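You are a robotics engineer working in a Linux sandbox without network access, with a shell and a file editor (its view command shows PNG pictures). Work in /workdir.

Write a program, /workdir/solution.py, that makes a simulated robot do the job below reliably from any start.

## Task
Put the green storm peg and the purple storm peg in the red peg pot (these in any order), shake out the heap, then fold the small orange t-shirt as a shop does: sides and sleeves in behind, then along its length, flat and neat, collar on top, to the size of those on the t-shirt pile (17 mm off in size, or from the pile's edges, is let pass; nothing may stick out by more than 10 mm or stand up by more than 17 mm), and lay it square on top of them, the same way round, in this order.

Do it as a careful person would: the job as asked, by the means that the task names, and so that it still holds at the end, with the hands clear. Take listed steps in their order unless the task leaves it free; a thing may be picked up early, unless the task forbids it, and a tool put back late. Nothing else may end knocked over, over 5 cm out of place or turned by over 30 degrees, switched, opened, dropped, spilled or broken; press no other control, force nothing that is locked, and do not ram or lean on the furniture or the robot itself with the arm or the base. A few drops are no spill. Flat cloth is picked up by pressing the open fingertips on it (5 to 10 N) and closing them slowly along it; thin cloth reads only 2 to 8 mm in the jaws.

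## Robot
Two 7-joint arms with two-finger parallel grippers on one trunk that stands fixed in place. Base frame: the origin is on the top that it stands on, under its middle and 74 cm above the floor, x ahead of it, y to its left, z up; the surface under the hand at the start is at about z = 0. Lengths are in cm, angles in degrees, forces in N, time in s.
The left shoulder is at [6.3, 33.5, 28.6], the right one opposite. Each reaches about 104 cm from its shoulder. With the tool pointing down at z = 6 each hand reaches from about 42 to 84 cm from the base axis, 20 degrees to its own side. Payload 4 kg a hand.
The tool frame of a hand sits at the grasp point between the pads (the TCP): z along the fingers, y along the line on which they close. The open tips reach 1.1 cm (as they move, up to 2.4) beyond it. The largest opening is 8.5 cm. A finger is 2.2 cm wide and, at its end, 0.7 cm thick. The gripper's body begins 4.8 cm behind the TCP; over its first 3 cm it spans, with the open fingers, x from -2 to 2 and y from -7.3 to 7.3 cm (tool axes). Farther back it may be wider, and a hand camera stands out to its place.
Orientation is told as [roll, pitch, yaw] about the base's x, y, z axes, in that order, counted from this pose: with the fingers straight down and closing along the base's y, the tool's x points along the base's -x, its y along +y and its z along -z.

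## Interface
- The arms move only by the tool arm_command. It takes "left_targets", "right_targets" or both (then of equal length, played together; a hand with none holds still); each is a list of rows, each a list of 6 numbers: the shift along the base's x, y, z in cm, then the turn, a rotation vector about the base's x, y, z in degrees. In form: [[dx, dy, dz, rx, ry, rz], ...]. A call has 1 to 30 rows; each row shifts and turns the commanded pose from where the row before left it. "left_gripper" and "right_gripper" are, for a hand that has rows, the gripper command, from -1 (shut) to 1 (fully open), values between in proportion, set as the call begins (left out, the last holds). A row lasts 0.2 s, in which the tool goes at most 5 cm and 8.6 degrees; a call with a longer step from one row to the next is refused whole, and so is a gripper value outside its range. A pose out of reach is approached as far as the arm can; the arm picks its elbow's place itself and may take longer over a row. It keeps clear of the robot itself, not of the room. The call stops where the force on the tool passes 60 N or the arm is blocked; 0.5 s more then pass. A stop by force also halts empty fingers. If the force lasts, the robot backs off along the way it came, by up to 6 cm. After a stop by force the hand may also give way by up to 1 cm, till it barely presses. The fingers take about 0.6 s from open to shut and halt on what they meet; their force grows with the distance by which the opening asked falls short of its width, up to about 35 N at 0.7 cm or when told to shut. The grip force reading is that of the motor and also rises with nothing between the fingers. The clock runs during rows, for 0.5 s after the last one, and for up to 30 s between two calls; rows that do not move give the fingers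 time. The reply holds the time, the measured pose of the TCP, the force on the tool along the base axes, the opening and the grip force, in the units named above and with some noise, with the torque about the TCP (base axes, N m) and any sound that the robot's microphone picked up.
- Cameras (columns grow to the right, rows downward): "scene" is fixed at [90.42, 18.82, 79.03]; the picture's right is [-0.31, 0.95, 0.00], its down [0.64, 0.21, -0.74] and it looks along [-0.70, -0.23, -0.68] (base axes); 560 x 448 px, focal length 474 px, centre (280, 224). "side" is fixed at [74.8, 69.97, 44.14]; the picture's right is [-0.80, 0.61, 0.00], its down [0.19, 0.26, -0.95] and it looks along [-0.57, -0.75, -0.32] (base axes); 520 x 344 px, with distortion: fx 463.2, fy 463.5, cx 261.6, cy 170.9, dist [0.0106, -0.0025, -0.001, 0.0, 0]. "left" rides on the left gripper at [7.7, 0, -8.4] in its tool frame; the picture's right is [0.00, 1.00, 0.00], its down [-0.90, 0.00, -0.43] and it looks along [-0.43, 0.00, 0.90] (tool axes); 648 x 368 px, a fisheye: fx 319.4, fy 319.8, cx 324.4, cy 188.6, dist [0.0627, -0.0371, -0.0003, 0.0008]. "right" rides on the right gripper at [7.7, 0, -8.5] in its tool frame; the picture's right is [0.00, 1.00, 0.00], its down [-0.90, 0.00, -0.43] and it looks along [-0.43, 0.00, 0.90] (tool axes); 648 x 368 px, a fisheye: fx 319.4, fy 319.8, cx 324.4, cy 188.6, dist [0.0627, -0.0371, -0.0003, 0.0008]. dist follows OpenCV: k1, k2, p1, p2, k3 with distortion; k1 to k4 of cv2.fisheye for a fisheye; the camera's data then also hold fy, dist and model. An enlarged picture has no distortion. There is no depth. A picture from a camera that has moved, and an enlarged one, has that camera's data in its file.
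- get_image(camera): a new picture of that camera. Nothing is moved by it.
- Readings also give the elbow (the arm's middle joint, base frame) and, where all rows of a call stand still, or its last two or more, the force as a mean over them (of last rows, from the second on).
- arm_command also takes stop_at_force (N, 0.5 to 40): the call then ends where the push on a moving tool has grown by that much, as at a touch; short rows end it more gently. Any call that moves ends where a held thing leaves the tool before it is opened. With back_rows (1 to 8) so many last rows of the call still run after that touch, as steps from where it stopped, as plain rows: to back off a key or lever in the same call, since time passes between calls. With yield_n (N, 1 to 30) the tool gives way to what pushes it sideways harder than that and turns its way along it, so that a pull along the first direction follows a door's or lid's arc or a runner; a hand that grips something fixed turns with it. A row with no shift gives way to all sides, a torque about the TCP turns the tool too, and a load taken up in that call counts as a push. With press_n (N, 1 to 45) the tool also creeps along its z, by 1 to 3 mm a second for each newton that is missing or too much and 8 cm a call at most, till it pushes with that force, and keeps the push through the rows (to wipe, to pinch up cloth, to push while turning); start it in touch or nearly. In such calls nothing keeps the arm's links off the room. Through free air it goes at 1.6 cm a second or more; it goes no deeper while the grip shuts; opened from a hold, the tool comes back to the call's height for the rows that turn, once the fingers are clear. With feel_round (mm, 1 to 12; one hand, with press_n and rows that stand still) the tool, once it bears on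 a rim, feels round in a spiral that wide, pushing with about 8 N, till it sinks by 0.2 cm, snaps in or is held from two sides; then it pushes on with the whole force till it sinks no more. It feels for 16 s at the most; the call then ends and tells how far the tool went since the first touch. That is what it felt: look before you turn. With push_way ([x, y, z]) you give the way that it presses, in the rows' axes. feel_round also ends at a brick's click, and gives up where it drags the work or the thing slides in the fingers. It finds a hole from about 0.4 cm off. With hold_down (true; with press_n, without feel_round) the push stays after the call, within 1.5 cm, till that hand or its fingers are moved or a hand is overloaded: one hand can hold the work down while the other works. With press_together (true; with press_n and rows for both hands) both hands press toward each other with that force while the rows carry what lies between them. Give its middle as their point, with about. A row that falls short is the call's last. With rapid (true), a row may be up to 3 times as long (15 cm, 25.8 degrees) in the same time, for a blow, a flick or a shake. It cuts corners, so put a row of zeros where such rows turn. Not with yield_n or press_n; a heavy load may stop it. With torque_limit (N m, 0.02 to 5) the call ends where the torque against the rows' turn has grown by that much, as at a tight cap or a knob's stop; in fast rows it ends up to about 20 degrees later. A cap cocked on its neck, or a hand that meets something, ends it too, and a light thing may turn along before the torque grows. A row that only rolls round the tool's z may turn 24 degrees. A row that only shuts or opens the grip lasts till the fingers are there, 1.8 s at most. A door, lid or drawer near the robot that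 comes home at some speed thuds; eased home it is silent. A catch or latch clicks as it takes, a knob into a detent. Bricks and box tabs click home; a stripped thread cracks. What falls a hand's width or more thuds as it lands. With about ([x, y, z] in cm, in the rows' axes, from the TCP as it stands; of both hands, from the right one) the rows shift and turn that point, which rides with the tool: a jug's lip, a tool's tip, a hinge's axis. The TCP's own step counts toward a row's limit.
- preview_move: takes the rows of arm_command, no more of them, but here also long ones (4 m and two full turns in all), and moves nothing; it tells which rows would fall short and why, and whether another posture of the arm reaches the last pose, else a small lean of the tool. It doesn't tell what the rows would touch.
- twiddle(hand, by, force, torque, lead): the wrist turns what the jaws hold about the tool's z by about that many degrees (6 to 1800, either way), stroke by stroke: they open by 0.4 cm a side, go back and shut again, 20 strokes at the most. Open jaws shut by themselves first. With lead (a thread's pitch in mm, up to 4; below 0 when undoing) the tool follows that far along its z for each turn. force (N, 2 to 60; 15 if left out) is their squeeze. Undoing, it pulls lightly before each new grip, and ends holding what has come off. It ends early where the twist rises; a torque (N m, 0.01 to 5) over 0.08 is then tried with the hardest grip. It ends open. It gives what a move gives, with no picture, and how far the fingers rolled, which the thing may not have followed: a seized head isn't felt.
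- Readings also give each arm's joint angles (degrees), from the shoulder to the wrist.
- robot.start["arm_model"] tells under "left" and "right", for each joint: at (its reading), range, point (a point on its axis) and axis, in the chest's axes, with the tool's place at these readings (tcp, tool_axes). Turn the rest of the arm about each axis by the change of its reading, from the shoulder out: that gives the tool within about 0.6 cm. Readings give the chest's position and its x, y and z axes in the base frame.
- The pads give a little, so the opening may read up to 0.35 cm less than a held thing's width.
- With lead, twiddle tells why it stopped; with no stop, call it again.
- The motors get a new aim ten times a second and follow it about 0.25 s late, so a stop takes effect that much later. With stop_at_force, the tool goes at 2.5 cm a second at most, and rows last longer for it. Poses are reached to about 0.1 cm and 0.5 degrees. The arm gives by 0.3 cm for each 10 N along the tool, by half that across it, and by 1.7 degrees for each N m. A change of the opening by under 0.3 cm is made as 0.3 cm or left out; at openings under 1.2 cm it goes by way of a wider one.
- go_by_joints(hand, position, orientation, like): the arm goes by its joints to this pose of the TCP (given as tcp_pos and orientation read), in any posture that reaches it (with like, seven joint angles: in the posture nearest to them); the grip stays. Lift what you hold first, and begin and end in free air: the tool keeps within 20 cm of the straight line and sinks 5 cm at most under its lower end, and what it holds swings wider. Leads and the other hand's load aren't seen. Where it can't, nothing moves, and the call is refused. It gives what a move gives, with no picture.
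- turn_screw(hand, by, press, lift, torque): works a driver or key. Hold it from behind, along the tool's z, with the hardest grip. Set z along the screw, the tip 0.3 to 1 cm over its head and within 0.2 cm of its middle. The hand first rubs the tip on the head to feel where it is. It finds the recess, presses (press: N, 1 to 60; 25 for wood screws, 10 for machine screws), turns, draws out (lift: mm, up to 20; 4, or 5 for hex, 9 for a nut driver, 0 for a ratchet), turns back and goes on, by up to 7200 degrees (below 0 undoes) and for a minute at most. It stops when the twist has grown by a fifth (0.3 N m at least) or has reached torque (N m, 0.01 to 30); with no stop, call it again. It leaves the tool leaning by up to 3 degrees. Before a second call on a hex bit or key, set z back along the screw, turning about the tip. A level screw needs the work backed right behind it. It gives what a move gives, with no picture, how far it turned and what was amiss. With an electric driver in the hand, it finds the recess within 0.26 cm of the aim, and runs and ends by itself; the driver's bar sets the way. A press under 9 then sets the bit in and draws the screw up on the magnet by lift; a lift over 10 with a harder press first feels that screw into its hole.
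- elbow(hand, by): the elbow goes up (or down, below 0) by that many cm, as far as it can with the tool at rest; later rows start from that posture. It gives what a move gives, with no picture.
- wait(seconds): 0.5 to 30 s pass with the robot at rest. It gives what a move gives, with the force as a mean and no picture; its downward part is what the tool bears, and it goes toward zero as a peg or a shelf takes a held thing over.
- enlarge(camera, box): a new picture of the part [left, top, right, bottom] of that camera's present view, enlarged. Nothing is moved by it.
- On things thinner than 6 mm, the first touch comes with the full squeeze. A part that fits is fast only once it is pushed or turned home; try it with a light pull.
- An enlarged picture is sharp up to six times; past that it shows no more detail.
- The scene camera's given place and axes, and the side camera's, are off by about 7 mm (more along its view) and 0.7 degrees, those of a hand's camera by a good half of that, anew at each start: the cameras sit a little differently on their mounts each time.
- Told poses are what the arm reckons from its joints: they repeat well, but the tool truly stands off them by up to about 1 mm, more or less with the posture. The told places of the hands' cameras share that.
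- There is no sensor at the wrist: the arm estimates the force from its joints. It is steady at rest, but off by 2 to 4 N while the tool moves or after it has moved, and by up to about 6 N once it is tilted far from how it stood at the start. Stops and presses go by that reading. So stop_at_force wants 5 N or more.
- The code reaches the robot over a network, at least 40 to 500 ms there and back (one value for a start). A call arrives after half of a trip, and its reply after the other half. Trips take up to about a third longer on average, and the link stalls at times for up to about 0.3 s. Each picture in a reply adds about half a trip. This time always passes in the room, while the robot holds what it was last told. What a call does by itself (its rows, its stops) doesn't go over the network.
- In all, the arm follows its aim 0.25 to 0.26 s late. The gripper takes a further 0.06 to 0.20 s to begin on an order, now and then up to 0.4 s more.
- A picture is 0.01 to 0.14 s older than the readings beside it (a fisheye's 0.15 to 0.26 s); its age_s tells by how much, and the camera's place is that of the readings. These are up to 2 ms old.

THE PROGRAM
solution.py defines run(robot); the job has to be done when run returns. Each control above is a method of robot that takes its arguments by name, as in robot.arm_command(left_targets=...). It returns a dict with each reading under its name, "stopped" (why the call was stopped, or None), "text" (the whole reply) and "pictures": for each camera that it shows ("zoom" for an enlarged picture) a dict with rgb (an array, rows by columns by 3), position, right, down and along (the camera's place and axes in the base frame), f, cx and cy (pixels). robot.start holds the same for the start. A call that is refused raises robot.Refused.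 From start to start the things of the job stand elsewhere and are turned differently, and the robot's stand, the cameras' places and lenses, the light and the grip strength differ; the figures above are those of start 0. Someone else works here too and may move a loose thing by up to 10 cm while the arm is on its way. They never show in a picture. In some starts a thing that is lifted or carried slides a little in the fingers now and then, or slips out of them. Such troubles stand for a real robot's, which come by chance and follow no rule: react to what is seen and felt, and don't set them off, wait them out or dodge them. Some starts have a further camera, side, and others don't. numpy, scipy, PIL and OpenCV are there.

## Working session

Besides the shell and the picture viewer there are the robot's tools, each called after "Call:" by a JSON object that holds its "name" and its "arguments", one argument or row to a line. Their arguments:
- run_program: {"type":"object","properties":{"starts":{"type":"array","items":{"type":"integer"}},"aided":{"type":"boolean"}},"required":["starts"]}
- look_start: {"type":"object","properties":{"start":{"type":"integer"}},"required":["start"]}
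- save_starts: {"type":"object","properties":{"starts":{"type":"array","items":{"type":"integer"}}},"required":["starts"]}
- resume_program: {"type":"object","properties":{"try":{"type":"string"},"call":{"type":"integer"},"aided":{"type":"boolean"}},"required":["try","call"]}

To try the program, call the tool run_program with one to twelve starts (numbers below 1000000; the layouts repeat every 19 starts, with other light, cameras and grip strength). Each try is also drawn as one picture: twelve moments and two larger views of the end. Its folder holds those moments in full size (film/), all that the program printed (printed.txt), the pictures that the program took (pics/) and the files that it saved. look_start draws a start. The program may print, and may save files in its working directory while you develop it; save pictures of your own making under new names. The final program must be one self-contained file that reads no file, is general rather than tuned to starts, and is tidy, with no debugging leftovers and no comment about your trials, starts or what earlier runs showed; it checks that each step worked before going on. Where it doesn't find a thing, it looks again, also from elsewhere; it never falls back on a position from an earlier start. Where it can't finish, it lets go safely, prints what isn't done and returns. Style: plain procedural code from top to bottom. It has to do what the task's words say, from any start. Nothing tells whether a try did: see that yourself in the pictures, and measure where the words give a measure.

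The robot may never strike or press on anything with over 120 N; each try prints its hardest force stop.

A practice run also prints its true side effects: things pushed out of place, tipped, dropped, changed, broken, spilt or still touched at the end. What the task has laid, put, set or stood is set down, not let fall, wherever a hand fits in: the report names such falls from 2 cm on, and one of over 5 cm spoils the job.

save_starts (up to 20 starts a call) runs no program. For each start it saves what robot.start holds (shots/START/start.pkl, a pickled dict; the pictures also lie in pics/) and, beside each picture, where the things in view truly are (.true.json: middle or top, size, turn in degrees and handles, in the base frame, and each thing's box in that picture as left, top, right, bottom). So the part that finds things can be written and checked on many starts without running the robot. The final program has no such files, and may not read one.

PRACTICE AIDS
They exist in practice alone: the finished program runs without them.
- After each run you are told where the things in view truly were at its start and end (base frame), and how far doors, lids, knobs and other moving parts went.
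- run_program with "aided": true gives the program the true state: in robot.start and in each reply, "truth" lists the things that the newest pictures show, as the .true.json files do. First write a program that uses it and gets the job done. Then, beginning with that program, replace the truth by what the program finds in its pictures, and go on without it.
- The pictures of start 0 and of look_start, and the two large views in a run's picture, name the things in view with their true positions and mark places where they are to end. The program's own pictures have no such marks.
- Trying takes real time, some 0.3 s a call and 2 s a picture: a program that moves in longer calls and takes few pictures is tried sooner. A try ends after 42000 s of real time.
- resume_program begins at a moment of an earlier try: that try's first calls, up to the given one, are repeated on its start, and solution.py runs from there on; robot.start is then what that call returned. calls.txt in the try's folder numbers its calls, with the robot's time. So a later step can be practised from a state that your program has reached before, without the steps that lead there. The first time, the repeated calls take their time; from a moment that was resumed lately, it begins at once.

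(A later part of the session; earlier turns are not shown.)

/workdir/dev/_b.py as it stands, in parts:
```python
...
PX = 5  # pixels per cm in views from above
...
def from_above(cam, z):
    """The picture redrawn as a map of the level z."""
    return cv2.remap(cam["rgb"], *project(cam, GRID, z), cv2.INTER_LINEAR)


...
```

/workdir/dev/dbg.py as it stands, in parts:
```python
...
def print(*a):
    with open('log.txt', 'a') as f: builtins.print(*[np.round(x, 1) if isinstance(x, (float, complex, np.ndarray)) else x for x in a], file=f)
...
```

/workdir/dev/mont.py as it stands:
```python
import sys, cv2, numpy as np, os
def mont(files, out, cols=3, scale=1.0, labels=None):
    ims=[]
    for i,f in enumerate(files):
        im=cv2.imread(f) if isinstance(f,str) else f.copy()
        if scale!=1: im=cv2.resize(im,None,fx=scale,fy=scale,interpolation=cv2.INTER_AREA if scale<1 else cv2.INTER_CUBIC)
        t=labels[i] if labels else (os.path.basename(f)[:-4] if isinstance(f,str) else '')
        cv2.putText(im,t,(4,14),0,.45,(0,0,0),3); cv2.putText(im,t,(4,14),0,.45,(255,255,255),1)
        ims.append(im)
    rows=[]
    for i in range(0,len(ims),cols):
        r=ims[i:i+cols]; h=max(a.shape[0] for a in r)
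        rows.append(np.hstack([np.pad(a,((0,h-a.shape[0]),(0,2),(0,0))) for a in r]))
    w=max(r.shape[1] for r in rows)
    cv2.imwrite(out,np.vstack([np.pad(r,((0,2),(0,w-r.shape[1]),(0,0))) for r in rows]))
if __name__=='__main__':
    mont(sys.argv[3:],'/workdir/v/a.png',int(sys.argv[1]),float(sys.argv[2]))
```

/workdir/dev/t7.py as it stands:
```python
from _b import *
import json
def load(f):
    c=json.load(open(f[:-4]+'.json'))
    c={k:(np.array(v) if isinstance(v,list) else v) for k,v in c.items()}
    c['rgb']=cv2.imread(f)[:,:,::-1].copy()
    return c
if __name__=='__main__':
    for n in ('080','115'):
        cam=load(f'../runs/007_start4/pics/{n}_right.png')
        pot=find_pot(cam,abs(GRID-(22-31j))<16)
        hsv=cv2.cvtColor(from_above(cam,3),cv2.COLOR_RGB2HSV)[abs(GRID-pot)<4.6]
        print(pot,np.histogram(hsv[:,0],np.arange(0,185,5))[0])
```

```bash
cd /workdir/dev; cat > sm.py <<'E'
"""summary of a run's log: notes, setbacks, stops"""
import sys,re,glob
for d in sys.argv[1:]:
  for f in sorted(glob.glob(f'/workdir/runs/{d}*/log.txt')):
    print('####',f.split('/')[-2]); last=''; on=False
    for l in open(f):
        l=l.rstrip()
        if l.startswith('left out'): on=True
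        if re.match(r'\d+ ',l):
            last=l.split()[0]
            if on and ('reach' in l or ('stopped' in l and 'shake_out/move' not in l)): print('  !',re.sub(r' F\[[^]]*\]| real \d+','',l)[:330])
        elif not l.startswith(("{'edge","  ")): print(last,l[:200])
E
python3 sm.py 009; tail -1 ../runs/009_start38/log.txt | cut -c1-100; grep -o "real [0-9]*" ../runs/009_start38/log.txt | tail -1
```

```text
#### 009_start104
 {'walk': 44, 'across': 0, 'lean': 40, 'slack': 1.5, 'hem': 2, 'bite': 4}
54 left out []
86 span 46.7 35.4
92 neck (14.5+15.7j) 179.8 18.8
92 SETBACK the shirt's neck does not show
  ! 101 shake_out/take_tip/pinch/grip t 163.6 stopped in row 2 (right hand): the held thing left the tool; the commanded pose is now the measured one  R[19.8,-18.7,1.3,163.9,-7,-7.3] w0.0 q[-100,-40,-125,140,-53,38,3]
101 SETBACK a pinch missed the cloth
131 span 43.5 28.9
138 neck (36.7+15.5j) 26.1 7.3
138 left tip 56 k 44 (22.9+31.3j) -119.7 [150.3 115. ]
138 right tip 56 k 44 (40.7-5j) 173.1 [263.1 245. ]
149 pulls (20.2+15.2j) (14.5+17.8j) (20.7-9.1j) (14.5-7.4j)
156 fit (54.5+5.8j) 0.5 area 1400.3 miss [0.5 1.1 1.7 2.1]
  ! 162 fold_over/release/release/move t 296.8  ['left hand out of reach, approached as far as the arm can: row 5 (row 5: the arm would meet the other arm; short by 1.0 cm and 0.0 degrees)'] L[13.4,0.5,3.7,90.3,-5.1,-16.4] w3.04 q[110,40,63,143,92,-48,-66] R[39.4,7.4,4.6,270.8,0.3,-39.9] w3.01 q[62,74,-1,35,19,106,28]
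  ! 163 look/look/glance/move t 299.9  ['left hand out of reach, approached as far as the arm can: row 7 (row 7: joint 6, 7 at its end (1 is at the shoulder); short by 3.1 cm and 6.0 degrees)'] L[26.3,4.9,46.9,174.3,13.1,-1.3] w8.5 q[116,43,135,76,139,-118,-175] R[35.9,-32.9,42,179.8,0.1,0.2] w8.5 q[26,-3,25,84,1,98,-1]
165 fit (54.1+4.9j) -1.1 area 1016.2 miss [0.3 1.  2.  2.5]
165 right side [7.5 8.3]
  ! 166 drag/come_down/move t 301.5  ["left hand out of reach, approached as far as the arm can: row 1 (row 1: the arm would meet the robot's body; short by 3.8 cm and 1.0 degrees)"] L[25.7,4.6,44.5,173.6,12.2,-1.3] w1.99 q[117,45,135,80,139,-116,-174] R[37.5,-27.5,36.7,179.6,-0.2,-0.2] w1.96 q[30,0,20,91,0,89,-10]
166 SETBACK a place on the shirt is out of reach
  ! 167 let_go/move t 302.3  ["left hand out of reach, approached as far as the arm can: row 1 (row 1: the arm would meet the robot's body; short by 1.0 cm and 0.0 degrees)"] L[25.7,4.6,44.5,173.6,12.2,-1.3] w1.99 q[117,45,135,80,139,-116,-174]
  ! 168 let_go/move t 303.1  ["left hand out of reach, approached as far as the arm can: row 1 (row 1: the arm would meet the robot's body; short by 1.0 cm and 0.0 degrees)"] L[25.7,4.6,44.5,173.6,12.2,-1.3] w1.99 q[117,45,135,80,139,-116,-174]
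#### 009_start34
 {'walk': 44, 'across': 1, 'lean': 0, 'slack': 2.5, 'hem': 2, 'bite': 6}
54 left out []
86 span 41.5 30.3
92 neck (43+1.9j) -28.0 12.9
92 left tip 57 k 44 (46.2+22.7j) -176.2 [ 93.8 115. ]
92 right tip 54 k 44 (26.7-11.1j) 120.8 [210.8 245. ]
103 pulls (26+26.5j) (17.8+25.5j) (26.9+2.2j) (17.8+0.3j)
110 fit (58.5+12.2j) 0.2 area 1470.4 miss [0.3 0.7 1.2 1.7]
119 fit (58.1+11.9j) 3.2 area 1153.6 miss [0.6 1.4 2.6 3. ]
119 right side [9.3 8.3]
127 fit (57.7+0.4j) 3.2 area 1171.1 miss [0.9 2.5 4.2 4.9]
127 right side [9.1 6.4]
136 sides [11.5 13.1] [8.3 5.2]
136 strip (35.5+2.7j) -2.3 43.3 21.7
139 SETBACK a pinch missed the cloth
#### 009_start38
 {'walk': 52, 'across': 0, 'lean': 40, 'slack': 1.5, 'hem': 2, 'bite': 4}
69 left out []
101 span 44.6 32.0
107 neck (36.5-3.2j) -33.6 16.4
107 SETBACK the shirt's neck does not show
137 span 44.2 35.7
143 neck (36.7-2.1j) -37.7 20.7
143 SETBACK the shirt's neck does not show
173 span 51.7 40.3
179 neck (37.7-3.4j) -41.6 10.7
179 left tip 57 k 52 (46.1+20j) 168.8 [ 78.8 115. ]
179 right tip 42 k 37 (23.3-13.2j) 101.1 [191.1 245. ]
190 pulls (26.7+18.8j) (17.6+14.3j) (24.2-6.4j) (17.6-10.9j)
198 fit (57.5+2j) 0.3 area 1346.1 miss [0.6 1.3 4.6 6.4]
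201 SETBACK a pinch missed the cloth
#### 009_start6
 {'walk': 52, 'across': 0, 'lean': 0, 'slack': 2.5, 'hem': 2, 'bite': 5}
62 left out []
94 span 40.7 35.6
100 neck (37.3+8.7j) -3.7 21.3
100 SETBACK the shirt's neck does not show
130 span 41.5 34.6
137 neck (14.3+9.4j) 178.8 19.2
137 SETBACK the shirt's neck does not show
167 span 48.0 34.5
174 neck (27.3+19.8j) 45.4 23.6
174 SETBACK the shirt's neck does not show
179 pulls (19.4+24j) (14.5+12.8j) (17-15.8j) (14.5-12.4j)
187 fit (40-0.8j) 0.7 area 635.5 miss [ 6.1 12.5 16.1 17.9]
190 SETBACK a pinch missed the cloth
#### 009_start70
 {'walk': 44, 'across': 1, 'lean': 30, 'slack': 2.0, 'hem': 2, 'bite': 5}
54 left out []
86 span 40.8 31.4
92 neck (30.9-6.1j) -48.0 14.1
92 SETBACK the shirt's neck does not show
122 span 47.2 39.1
128 neck (38+4.5j) -26.2 13.6
128 left tip 36 k 31 (42.7+19.2j) 172.8 [ 82.8 115. ]
128 right tip 64 k 44 (24-9.9j) 116.0 [206. 245.]
139 pulls (21.5+20.7j) (14.5+22.2j) (17.4-4.4j) (14.5-3j)
146 fit (55.6+4.5j) -5.8 area 1439.4 miss [0.3 0.6 1.3 1.7]
156 fit (55.5+4.4j) 1.5 area 1143.8 miss [0.6 2.9 4.6 5.4]
156 right side [8.8 5.3]
163 fit (54.8+0.6j) 0.7 area 1158.6 miss [0.8 3.2 5.1 5.8]
163 right side [9.1 5. ]
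173 sides [10.4 14. ] [9.1 3.8]
173 strip (32.3+3.3j) -6.5 43.3 21.2
176 SETBACK a pinch missed the cloth
  ! 180 glance/move t 337.3 stopped in row 3 (left hand): the arm was blocked (arm near the robot's body); the commanded pose is now the measured one  L[15.2,25,21,224,-2.5,5.5] w8.51 q[39,-17,-5,135,1,68,-88] R[18.9,-4.7,23.4,127.1,-0.1,0.1] w8.51 q[-53,-14,-103,111,-15,67,-97]
#### 009_start94
 {'walk': 52, 'across': 1, 'lean': 30, 'slack': 2.0, 'hem': 2, 'bite': 6}
54 left out []
86 span 42.6 39.0
92 neck (37.7-4.6j) -34.7 18.9
92 SETBACK the shirt's neck does not show
122 span 42.0 35.5
128 neck (35.4+22.4j) 46.1 20.2
128 SETBACK the shirt's neck does not show
158 span 42.6 34.6
165 neck (52.1+2.3j) -6.6 18.5
165 SETBACK the shirt's neck does not show
170 pulls (24+22.4j) (17.4+14.8j) (24.8-17.4j) (17.4-10.4j)
177 fit (49.5+1.1j) -1.5 area 898.9 miss [ 2.9  7.2 10.8 12.6]
180 SETBACK a pinch missed the cloth
208 _run_code/picture left own [[15.1, -14.1, 0.2], [14.5, 17.4, 1.0], [48.4, 24.5, 0.8], [50.6, -12
real 2202
```

```bash
cd /workdir/dev; cat > vw.py <<'E'
"""vw.py run_start pattern [cols scale] : montage of a run's pictures whose log line matches; hand pictures are redrawn from above"""
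import sys,re,glob,json,os
from _b import *
from mont import mont
from t7 import load
def pics(d):
    d='/workdir/runs/'+d
    fs=sorted(f for f in glob.glob(d+'/pics/*.png') if not os.path.basename(f).startswith('000'))
    ls=[l for l in open(d+'/log.txt') if re.match(r'\d+ \S*\s(left|right|scene|side)\b',l)]
    assert len(fs)==len(ls),(len(fs),len(ls))
    return [(int(l.split()[0]),l,f) for l,f in zip(ls,fs)]
def above(f,z=0.3,y=(-28,44),x=(6,64)):
    v=from_above(load(f),z)
    v=v[int((x[0]+4)*PX):int((x[1]+4)*PX),int((y[0]+62)*PX):int((y[1]+62)*PX)]
    return np.ascontiguousarray(v[::-1,::-1,::-1])
if __name__=='__main__':
    cols,scale=int(sys.argv[1]),float(sys.argv[2]); ims=[];labels=[]
    for spec in sys.argv[3:]:
        d,pat,*rng=spec.split(':'); lo,hi=map(int,rng[0].split('-')) if rng else (0,9999)
        for d in sorted(os.path.basename(p) for p in glob.glob('/workdir/runs/'+d)):
          for n,l,f in pics(d):
            if lo<=n<=hi and re.search(pat,l):
                if 'zoom' in f or 'scene' in f:
                    im=cv2.imread(f); im=cv2.resize(im,(int(im.shape[1]*290/im.shape[0]*scale),int(290*scale)),interpolation=cv2.INTER_AREA)
                else: im=cv2.resize(above(f),None,fx=scale,fy=scale)
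                ims.append(im); labels.append(f'{d[9:]}:{n}')
    mont(ims,'/workdir/v/a.png',cols,1,labels)
E
python3 vw.py 5 0.85 '009_start6:look/picture' '009_start38:look/picture' '009_start94:look/picture'
```

```text
(no output)
```

View /workdir/v/a.png

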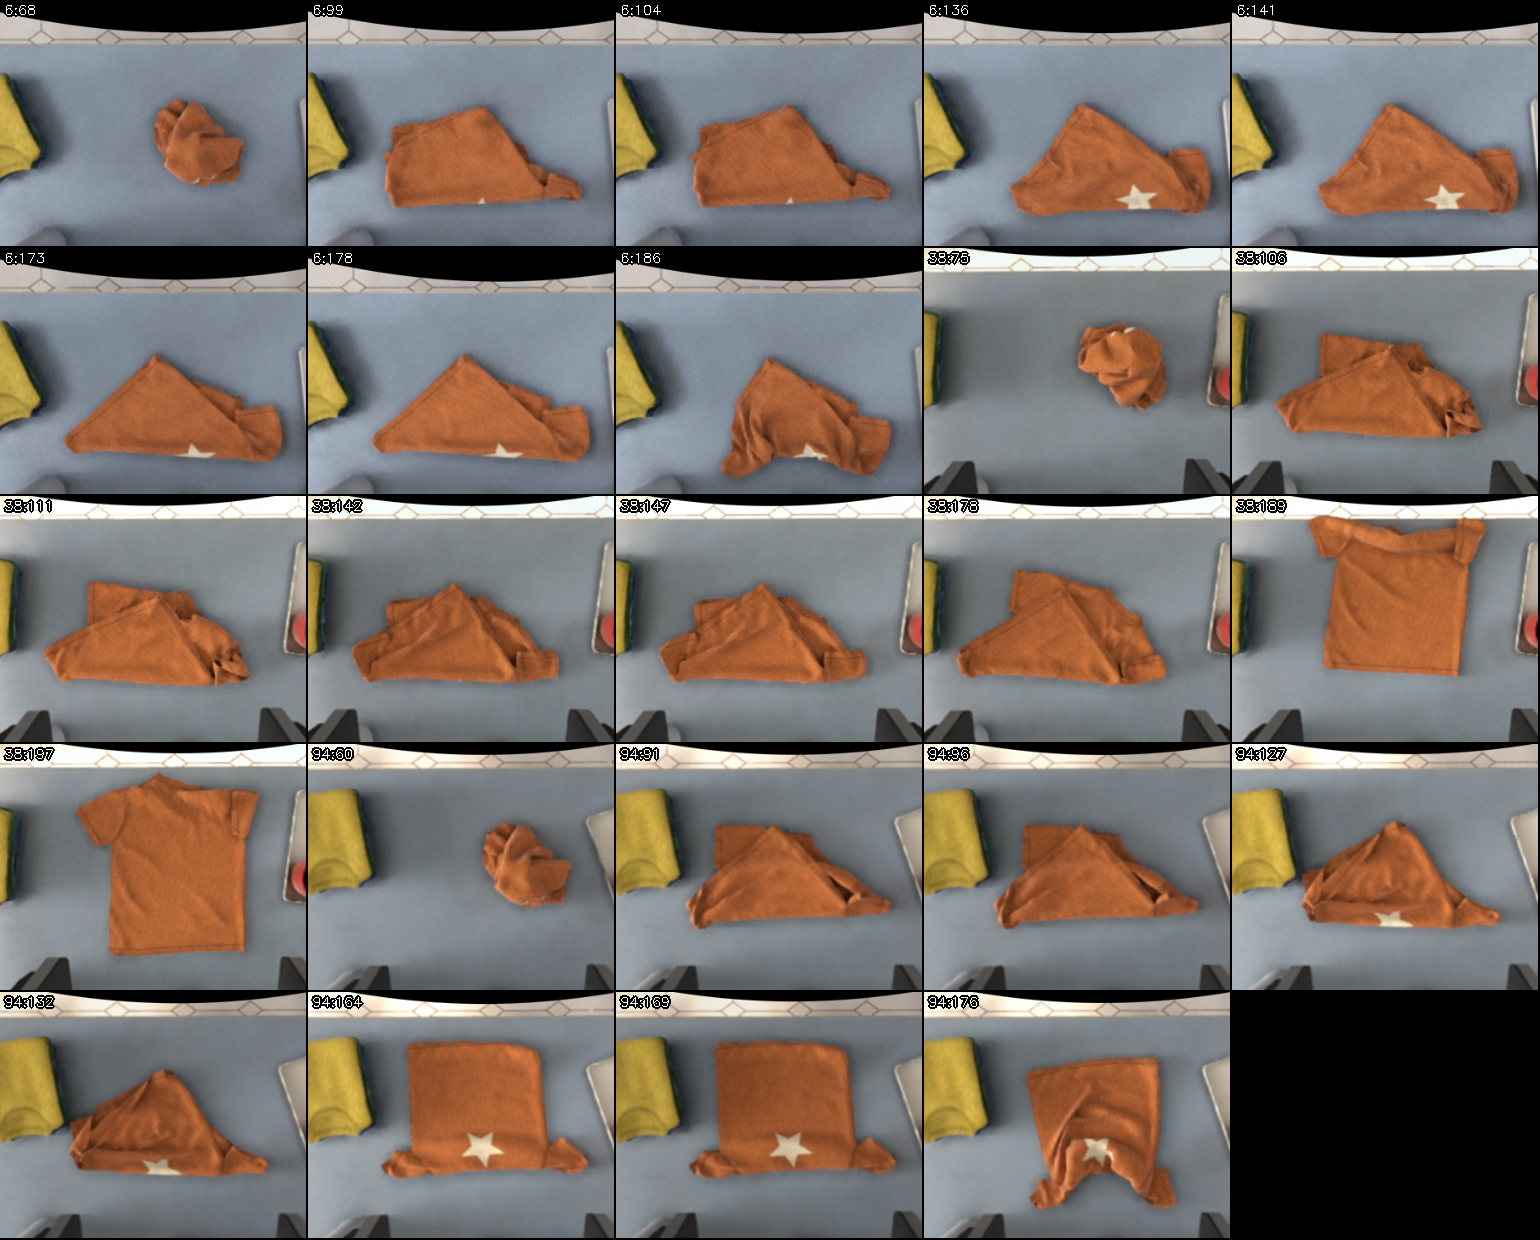

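```bash
cd /workdir/dev; python3 vw.py 5 0.85 '009_start34:look/picture' '009_start70:look/picture' '009_start104:look/picture'; for s in 6 34 38 70 94 104; do echo $s; grep -E "take_tip/pinch/grip|shake_out/picture|shake_out/move" ../runs/009_start$s/log.txt | head -8 | sed 's/ real [0-9]*//; s/ q\[[^]]*\]//g; s/stopped in.*got/STOP/' | cut -c1-200; done
```

```text
6
73 shake_out/take_tip/pinch/grip t 109.3   R[22.6,-10,0.8,311.8,0.2,0.7] w0.23 F[2,2,7]
76 shake_out/picture left own [[36.1, -9.3, 0.1], [44.6, 4.7, 0.2], [36.7, 9.2, 0.1], [35.2, -22.6, 10.2]] neck [28.6, -6.1, 0.2] open 0.3 top 13.9 
79 shake_out/take_tip/pinch/grip t 124.4   L[32.7,9.1,0.5,208.7,0.2,-0.5] w0.29 F[0,0,7]
83 shake_out/picture right own [[37.6, 7.6, 0.2], [38.9, 27.6, 2.1], [34.6, 22.9, 0.1], [31.8, -7.7, 0.1]] neck [32.6, 12.9, 0.3] open 0.3 top 14.7 
86 shake_out/take_tip/pinch/grip t 143.5   R[32.8,-7.3,0.3,175.6,0.4,0.4] w0.33 F[1,1,5]
89 shake_out/picture left own [[35.2, -6.2, 0.1], [43.1, 11.6, 0.2], [33.4, 11.2, 0.3], [35.1, -19.6, 13.4]] neck [31.3, -5.7, 0.8] open 0.3 top 14.1 
92 shake_out/take_tip/pinch/grip t 157.5   L[34,14.9,0.5,196.2,0.4,0.0] w0.33 F[1,0,8]
94 shake_out/move t 163.0 STOP  L[43.9,23.4,32.8,180,-0.3,-24.8] w0.33 F[0,-2,0] R[43.8,-19.3,32.9,180.1,0.1,25.1] w0.29 F[-1,3,-2]
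34
65 shake_out/take_tip/pinch/grip t 85.5   R[43.9,9.4,0.8,313.1,-0.1,-0.1] w0.26 F[1,-2,6]
68 shake_out/picture left own [[43.3, 1.9, 0.2], [50.0, 17.1, 0.2], [41.9, 20.7, 0.1], [40.6, -10.7, 10.7]] neck [35.7, 2.6, 0.2] open 0.3 top 13.9 
71 shake_out/take_tip/pinch/grip t 100.1   L[43.8,21.1,0.7,166.5,0.2,-0.1] w0.35 F[1,1,6]
75 shake_out/picture right own [[48.0, 17.3, 0.2], [44.3, 37.3, 8.0], [39.9, 35.7, 11.5], [39.9, 1.8, 0.1]] neck [43.7, 23.4, 0.1] open 0.3 top 14.6 
78 shake_out/take_tip/pinch/grip t 116.7   R[42.1,1.4,0.6,195,0.3,0.2] w0.35 F[1,0,7]
81 shake_out/picture left own [[40.5, 1.6, 0.1], [50.3, 18.5, 0.2], [42.6, 20.0, 0.1], [40.8, -9.2, 11.7]] neck [39.7, 0.9, 0.5] open 0.3 top 14.4 
84 shake_out/take_tip/pinch/grip t 130.4   L[47.6,19.8,0.4,162.5,-0,-0.1] w0.35 F[-2,0,7]
86 shake_out/move t 137.0 STOP  L[49.2,34.6,32.9,180.1,0.2,-25.2] w0.32 F[-2,-4,1] R[49.2,-8.9,33,180.3,-0.1,25.1] w0.35 F[2,2,-1]
38
80 shake_out/take_tip/pinch/grip t 129.8   R[43.6,4.7,0.8,311.9,0,0.1] w0.23 F[-1,-2,7]
83 shake_out/picture left own [[43.4, -6.5, 0.1], [49.6, 12.9, 0.2], [42.2, 14.9, 0.3], [42.1, -18.1, 9.5]] neck [37.1, -3.6, 0.2] open 0.3 top 13.8 
86 shake_out/take_tip/pinch/grip t 145.2   L[43.7,14.3,0.6,183.3,0.5,-0.5] w0.4 F[0,-2,7]
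90 shake_out/picture right own [[48.9, 10.4, 0.2], [44.1, 31.0, 9.3], [39.0, 27.9, 12.5], [38.5, -4.0, 0.4]] neck [40.3, 15.2, 0.6] open 0.3 top 14.8 
93 shake_out/take_tip/pinch/grip t 164.6   R[35.4,-4.7,0.5,147.2,0.6,0.1] w0.29 F[1,2,7]
96 shake_out/picture left own [[42.7, -6.0, 0.1], [46.8, 14.8, 0.2], [40.0, 13.6, 0.1], [43.5, -15.7, 10.6]] neck [38.4, -3.1, 0.5] open 0.3 top 14.0 
99 shake_out/take_tip/pinch/grip t 179.2   L[42.1,15.4,0.7,184.3,-0.1,-0.6] w0.29 F[0,-2,8]
101 shake_out/move t 186.1 STOP  L[49.2,29.6,32.7,180.1,-0.3,-25.1] w0.29 F[-1,-5,0] R[49.1,-17,33,180,-0.1,25.4] w0.23 F[1,5,-1]
70
65 shake_out/take_tip/pinch/grip t 88.8   R[38.7,9.6,0.8,310.1,0.3,-0.2] w0.29 F[-3,2,7]
68 shake_out/picture left own [[34.9, -0.2, 0.1], [44.8, 16.6, 0.2], [36.5, 19.2, 0.1], [38.1, -12.8, 10.9]] neck [30.5, 0.2, 0.2] open 0.3 top 13.7 
71 shake_out/take_tip/pinch/grip t 103.3   L[38.6,18.9,0.7,173.4,-0.2,-0.6] w0.4 F[0,-1,7]
75 shake_out/picture right own [[39.9, 19.4, 0.1], [38.7, 35.8, 8.9], [34.3, 33.8, 11.7], [33.1, 0.0, 0.1]] neck [35.8, 21.2, 0.2] open 0.3 top 14.4 
78 shake_out/take_tip/pinch/grip t 119.8   R[34,-0.2,0.7,172,0.2,0.3] w0.35 F[1,4,6]
81 shake_out/picture left own [[34.4, -2.4, 0.1], [43.8, 15.3, 0.1], [39.2, 17.4, 0.1], [37.2, -12.1, 11.3]] neck [32.3, 1.0, 1.0] open 0.3 top 14.7 
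84 shake_out/take_tip/pinch/grip t 136.6   L[40.8,19,0.5,163.2,0.2,-0.1] w0.35 F[1,-2,7]
86 shake_out/move t 142.8 STOP  L[44.1,32.2,32.9,180,-0.4,-24.9] w0.35 F[2,-3,1] R[44,-10.6,32.9,179.7,-0.2,25.3] w0.35 F[0,5,0]
94
65 shake_out/take_tip/pinch/grip t 96.5   R[27.9,-14.8,0.8,132.6,0.4,0.4] w0.33 F[1,0,6]
68 shake_out/picture left own [[42.9, -11.6, 0.1], [44.6, 8.7, 0.2], [41.3, 5.8, 0.1], [42.2, -20.8, 10.4]] neck [36.2, -9.1, 0.2] open 0.3 top 13.6 
71 shake_out/take_tip/pinch/grip t 110.3   L[43.4,8.8,0.6,170.6,-0.2,-0.5] w0.33 F[-2,0,5]
75 shake_out/picture right own [[40.2, 16.2, 1.1], [41.8, 23.9, 11.6], [32.1, 7.6, 0.1], [46.3, -11.4, 0.1]] neck [37.1, 5.5, 0.1] open 0.4 top 13.7 
78 shake_out/take_tip/pinch/grip t 129.6   R[46.1,-11.1,0.3,215,0.4,0.4] w0.2 F[-1,2,7]
81 shake_out/picture left own [[41.4, -4.8, 0.2], [46.3, 16.4, 0.2], [38.8, 10.8, 0.9], [41.0, -19.4, 12.1]] neck [39.6, -8.0, 0.4] open 0.3 top 13.8 
84 shake_out/take_tip/pinch/grip t 145.9   L[43.3,18.3,0.5,168.7,-0.1,-0.4] w0.33 F[-1,-1,7]
86 shake_out/move t 152.4 STOP  L[48.9,27.5,32.8,179.7,-0.2,-25.1] w0.33 F[-2,-4,1] R[48.8,-23,33.1,180.1,-0.4,25.5] w0.25 F[0,3,-1]
104
65 shake_out/take_tip/pinch/grip t 90.4   R[22.6,-4.7,0.8,306.5,0.7,0.6] w0.28 F[2,0,8]
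68 shake_out/picture left own [[37.0, -5.3, 0.1], [40.8, 13.8, 0.2], [35.8, 10.2, 0.1], [36.6, -16.1, 10.8]] neck [33.7, -2.8, 0.2] open 0.3 top 14.0 
71 shake_out/take_tip/pinch/grip t 104.5   L[40,13.5,0.6,162.5,0.3,-0.6] w0.45 F[-1,-2,7]
75 shake_out/picture right own [[41.6, 20.1, 0.2], [36.2, 30.1, 11.2], [23.7, 15.4, 0.3], [43.4, -0.3, 0.1]] neck [36.0, 8.8, 0.2] open 0.3 top 14.2 
78 shake_out/take_tip/pinch/grip t 122.8   R[36.2,-1.9,0.5,176.5,0.3,0.2] w0.28 F[0,0,8]
81 shake_out/picture left own [[38.9, 0.0, 0.5], [37.8, 21.6, 0.2], [34.3, 8.3, 1.0], [39.4, -16.0, 8.0]] neck [28.7, -5.6, 2.7] open 0.3 top 14.0 
84 shake_out/take_tip/pinch/grip t 136.6   L[37.3,20.7,0.3,184.5,0,-0.3] w0.32 F[0,-1,5]
86 shake_out/move t 142.7 STOP  L[44,32.4,32.8,179.8,-0.1,-25.4] w0.32 F[0,-3,0] R[43.9,-16.3,33,180.3,-0.3,25.5] w0.28 F[0,4,-2]
```

View /workdir/v/a.png

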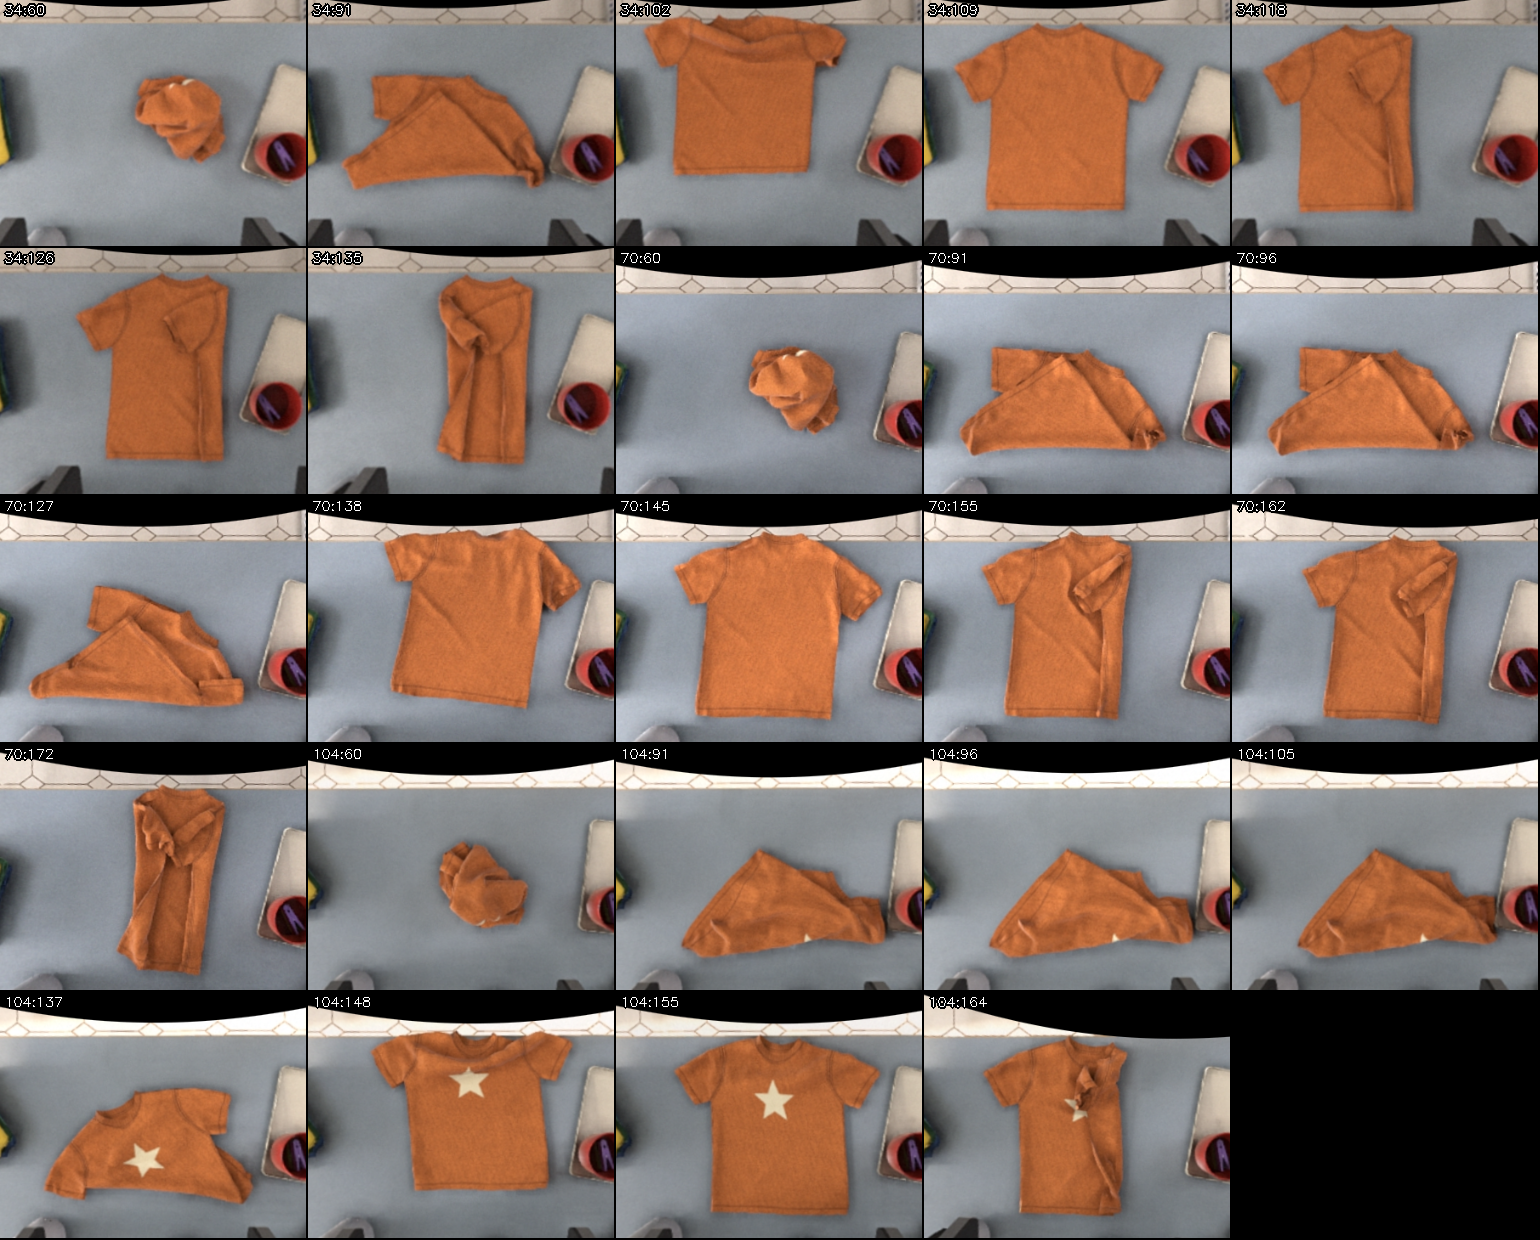

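```bash
cd /workdir/dev; python3 vw.py 3 1.2 '009_start34:snap:110-150' '009_start70:snap:146-180'; sed -n '/^110 fit/,$p' ../runs/009_start34/log.txt | grep -v snap | sed 's/ real [0-9]*//; s/ q\[[^]]*\]//g; s/stopped in.*got/STOP/' | cut -c1-210 | head -36
```

```text
(no output)
```

View /workdir/v/a.png

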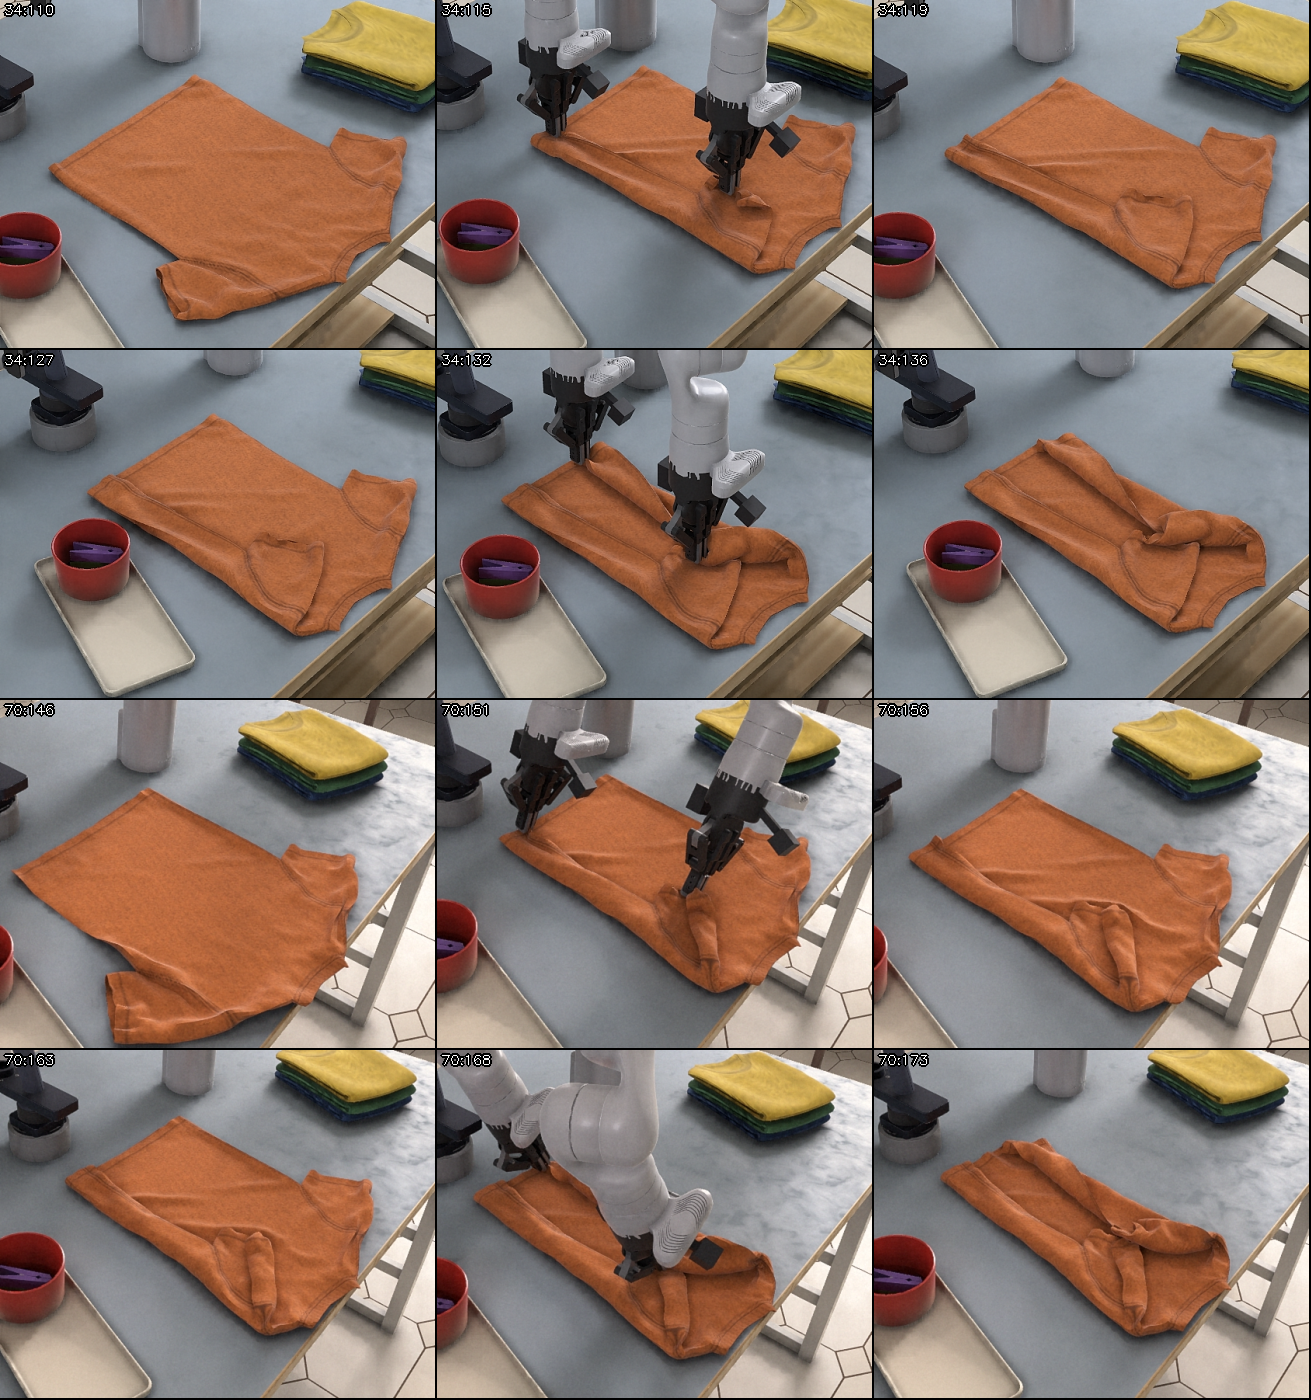

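```bash
cd /workdir/dev; cat > lg.py <<'E'
import sys,re
d,lo,hi=sys.argv[1],int(sys.argv[2]),int(sys.argv[3]); n=0
for l in open(f'/workdir/runs/{d}/log.txt'):
    m=re.match(r'(\d+) ',l)
    if m: n=int(m[1])
    if lo<=n<=hi and '/snap ' not in l and 'glance' not in l:
        l=re.sub(r' real \d+| t [\d.]+','',l.rstrip()); l=re.sub(r'stopped in.*?(got|one)\b','STOP',l); l=re.sub(r'^(\d+) (\w+/)*(\w+/\w+)',r'\1 \3',l)
        if len(sys.argv)<5: l=re.sub(r' q\[[^]]*\]','',l)
        print(re.sub(' +',' ',l).replace(', ',',')[:240])
E
python3 lg.py 009_start34 102 140; python3 lg.py 009_start70 172 177;  python3 lg.py 009_start38 197 202
```

```text
102 look/picture left own [[23.7,-0.6,1.4],[22.9,29.9,0.7],[57.3,36.1,0.8],[55.0,-9.4,0.1]] neck [59.0,14.7,0.8] open 0.8 top 3.9
pulls (26+26.5j) (17.8+25.5j) (26.9+2.2j) (17.8+0.3j)
104 come_down/move L[26,26.5,0.9,180.1,-7.7,2.7] w1.95 F[-2,0,2] R[27,2.3,0.6,180,-0.3,0.2] w2.05 F[0,1,1]
105 come_down/grip L[26,26.5,0.7,180.1,-7.7,2.7] w1.95 F[-1,0,2] R[27,2.3,0.3,180,-0.2,0.2] w2.05 F[0,1,6]
106 drag/move L[17.8,25.5,0.9,180.2,-18.3,9.5] w1.95 F[-1,0,1] R[17.9,0.4,0.4,180.1,-0,0.3] w2.05 F[3,0,6]
107 drag/move L[17.8,25.4,12.8,180.2,-18.6,9.5] w1.95 F[-2,1,0] R[17.8,0.3,12.1,180.1,-0.2,0.3] w2.05 F[1,-1,0]
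109 look/picture left own [[15.0,-2.8,0.9],[14.9,28.9,0.6],[48.7,35.6,1.0],[48.5,-11.8,0.8]] neck [56.8,12.0,0.5] open 1.0 top 2.0
fit (58.5+12.2j) 0.2 area 1470.4 miss [0.3 0.7 1.2 1.7]
111 come_down/move L[16.8,-2.4,0.5,180,-0.1,0.2] w2.94 F[-2,2,0] R[43.3,-9.1,0.5,180.1,-0.2,-0.0] w2.94 F[1,0,2]
112 come_down/grip L[16.8,-2.4,0.3,180,-0.1,0.2] w3.01 F[0,1,5] R[43.3,-9.1,0.3,180.1,-0.2,-0.0] w2.94 F[0,-1,2]
113 pinch/grip L[16.9,-2.4,0.3,180,-0.2,0.2] w0.26 F[-1,3,7] R[43.4,-8.9,0.3,180.2,0.1,0.6] w0.32 F[1,-1,6]
114 carry/move L[16.8,5.4,1.3,180,0.3,-0.2] w0.26 F[-1,-1,2] R[43.1,12.2,1.3,180.3,0,-0.4] w0.32 F[1,0,2]
116 release/move L[16.7,7.4,13.3,180,0.3,-0.3] w3.04 F[-2,1,2] R[43.1,14.1,13.3,180.2,0.1,-0.3] w3.01 F[2,0,1]
118 look/picture left own [[15.3,5.1,1.9],[14.4,27.7,0.6],[48.0,35.5,1.0],[47.7,15.3,2.4]] neck [56.5,11.7,0.4] open 0.8 top 2.4
fit (58.1+11.9j) 3.2 area 1153.6 miss [0.6 1.4 2.6 3. ]
right side [9.3 8.3]
120 come_down/move L[21.5,3.9,0.6,178.2,-0.1,0.2] w2.05 F[-1,0,3] R[49.6,5.4,0.6,180,0,-0.1] w1.98 F[0,0,3]
121 come_down/grip L[21.5,3.9,0.6,178.2,0,0.1] w2.05 F[-1,1,5] R[49.6,5.4,0.6,180,0.1,0.0] w1.98 F[1,0,5]
122 drag/move L[20.9,-5.9,0.5,178.2,0,0.2] w2.05 F[-2,2,4] R[49,-5.8,0.5,180.1,0.1,0.3] w1.98 F[1,3,6]
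123 drag/move L[20.8,-5.9,12.3,178.2,0,0.0] w2.05 F[-1,2,0] R[48.9,-6,12.3,180.1,-0.1,-0.1] w1.98 F[0,-1,0]
126 look/picture left own [[14.8,-4.1,1.7],[14.7,18.6,0.7],[48.5,24.8,1.0],[47.4,4.2,2.3]] neck [56.1,0.4,0.3] open 0.8 top 2.3
fit (57.7+0.4j) 3.2 area 1171.1 miss [0.9 2.5 4.2 4.9]
right side [9.1 6.4]
128 come_down/move L[41.2,20.7,0.6,183.3,-0.3,-0.0] w2.94 F[-2,1,2] R[15.3,12.4,0.6,183.3,0.2,0.0] w2.94 F[1,-2,1]
129 come_down/grip L[41.2,20.7,0.5,183.3,-0.2,-0.0] w2.94 F[0,0,1] R[15.3,12.4,0.3,183.3,0.2,0.1] w2.94 F[1,-1,5]
130 pinch/grip L[41.3,20.6,0.3,183.2,-0.1,-0.3] w0.32 F[0,0,7] R[15.3,12.4,0.3,183.3,0.3,0.3] w0.29 F[1,0,7]
131 carry/move L[42.2,2.5,1.2,183.3,-0.1,0.4] w0.32 F[-1,0,2] R[15.5,7.6,1.2,183.2,-0.1,-0.0] w0.29 F[1,1,2]
133 release/move L[42.3,0.5,13.3,183.4,-0.1,0.4] w3.04 F[-1,3,2] R[15.6,5.6,13.2,183.2,-0.1,0.1] w3.01 F[1,0,1]
135 look/picture left own [[14.3,-2.4,1.8],[17.0,13.2,1.2],[40.3,7.1,1.5],[47.1,5.2,1.9]] neck [55.8,1.2,0.4] open 0.5 top 3.7
sides [11.5 13.1] [8.3 5.2]
strip (35.5+2.7j) -2.3 43.3 21.7
137 come_down/move L[15.4,11.8,1,247.5,-1.7,3.8] w4.0 F[0,0,2] R[14.8,-4.7,0.9,107.6,0,-0.1] w4.03 F[1,-1,1]
138 come_down/grip L[15.4,11.7,0.8,247.5,-1.6,3.7] w4.0 F[-1,0,0] R[14.8,-4.7,0.7,107.6,0.1,-0.1] w4.03 F[1,0,1]
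139 pinch/grip L[15.4,11.8,0.4,247.5,-1.6,3.7] w0.0 F[0,1,3] R[14.8,-4.6,0.5,107.6,0.1,0.0] w0.29 F[2,0,7]
SETBACK a pinch missed the cloth
140 let_go/move R[14.8,-4.6,0.7,107.6,0.1,-0.1] w0.29 F[0,0,1]
172 look/picture left own [[11.3,0.6,1.6],[15.6,15.3,1.1],[40.2,8.9,1.6],[39.4,1.4,1.4]] neck [52.7,0.4,0.6] open 0.5 top 4.8
sides [10.4 14. ] [9.1 3.8]
strip (32.3+3.3j) -6.5 43.3 21.2
174 come_down/move L[12.9,13.6,1.1,243.2,-2.6,8.5] w4.0 F[2,0,2] R[11.1,-2.4,0.8,103.4,0,-0.2] w4.03 F[-1,5,2]
175 come_down/grip L[12.9,13.6,0.9,243.2,-2.5,8.5] w4.0 F[2,0,2] R[11,-2.3,0.7,103.4,0,-0.2] w4.03 F[0,5,3]
176 pinch/grip L[12.9,13.6,0.6,243.7,-2.6,8.4] w0.0 F[2,-1,1] R[11,-2.3,0.6,103.4,0,-0.2] w0.24 F[0,3,7]
SETBACK a pinch missed the cloth
177 let_go/move R[11,-2.3,0.7,103.4,0,-0.2] w0.24 F[0,3,4]
197 look/picture left own [[15.3,-14.0,0.2],[14.5,17.5,1.0],[48.7,24.7,0.8],[51.8,-12.0,3.2]] neck [54.8,1.0,0.2] open 0.9 top 3.2
fit (57.5+2j) 0.3 area 1346.1 miss [0.6 1.3 4.6 6.4]
199 come_down/move L[16.4,-12.2,0.6,90.2,-0,0.1] w2.96 F[1,-1,1] R[42.6,-18.7,0.6,270,-0.2,-0.1] w2.96 F[0,-1,0]
200 come_down/grip L[16.4,-12.3,0.2,90.2,0.2,-0.1] w2.96 F[0,1,5] R[42.6,-18.7,0.1,270,0,0.0] w2.96 F[0,-1,2]
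201 pinch/grip L[16.5,-12.4,0.3,90.3,0.4,-0.3] w0.23 F[1,0,8] R[42.6,-18.6,0.1,270,0,0.0] w0.0 F[-1,-2,7]
SETBACK a pinch missed the cloth
202 let_go/move L[16.4,-12.2,0.3,90.3,0.2,0.1] w0.2 F[0,0,0]
```

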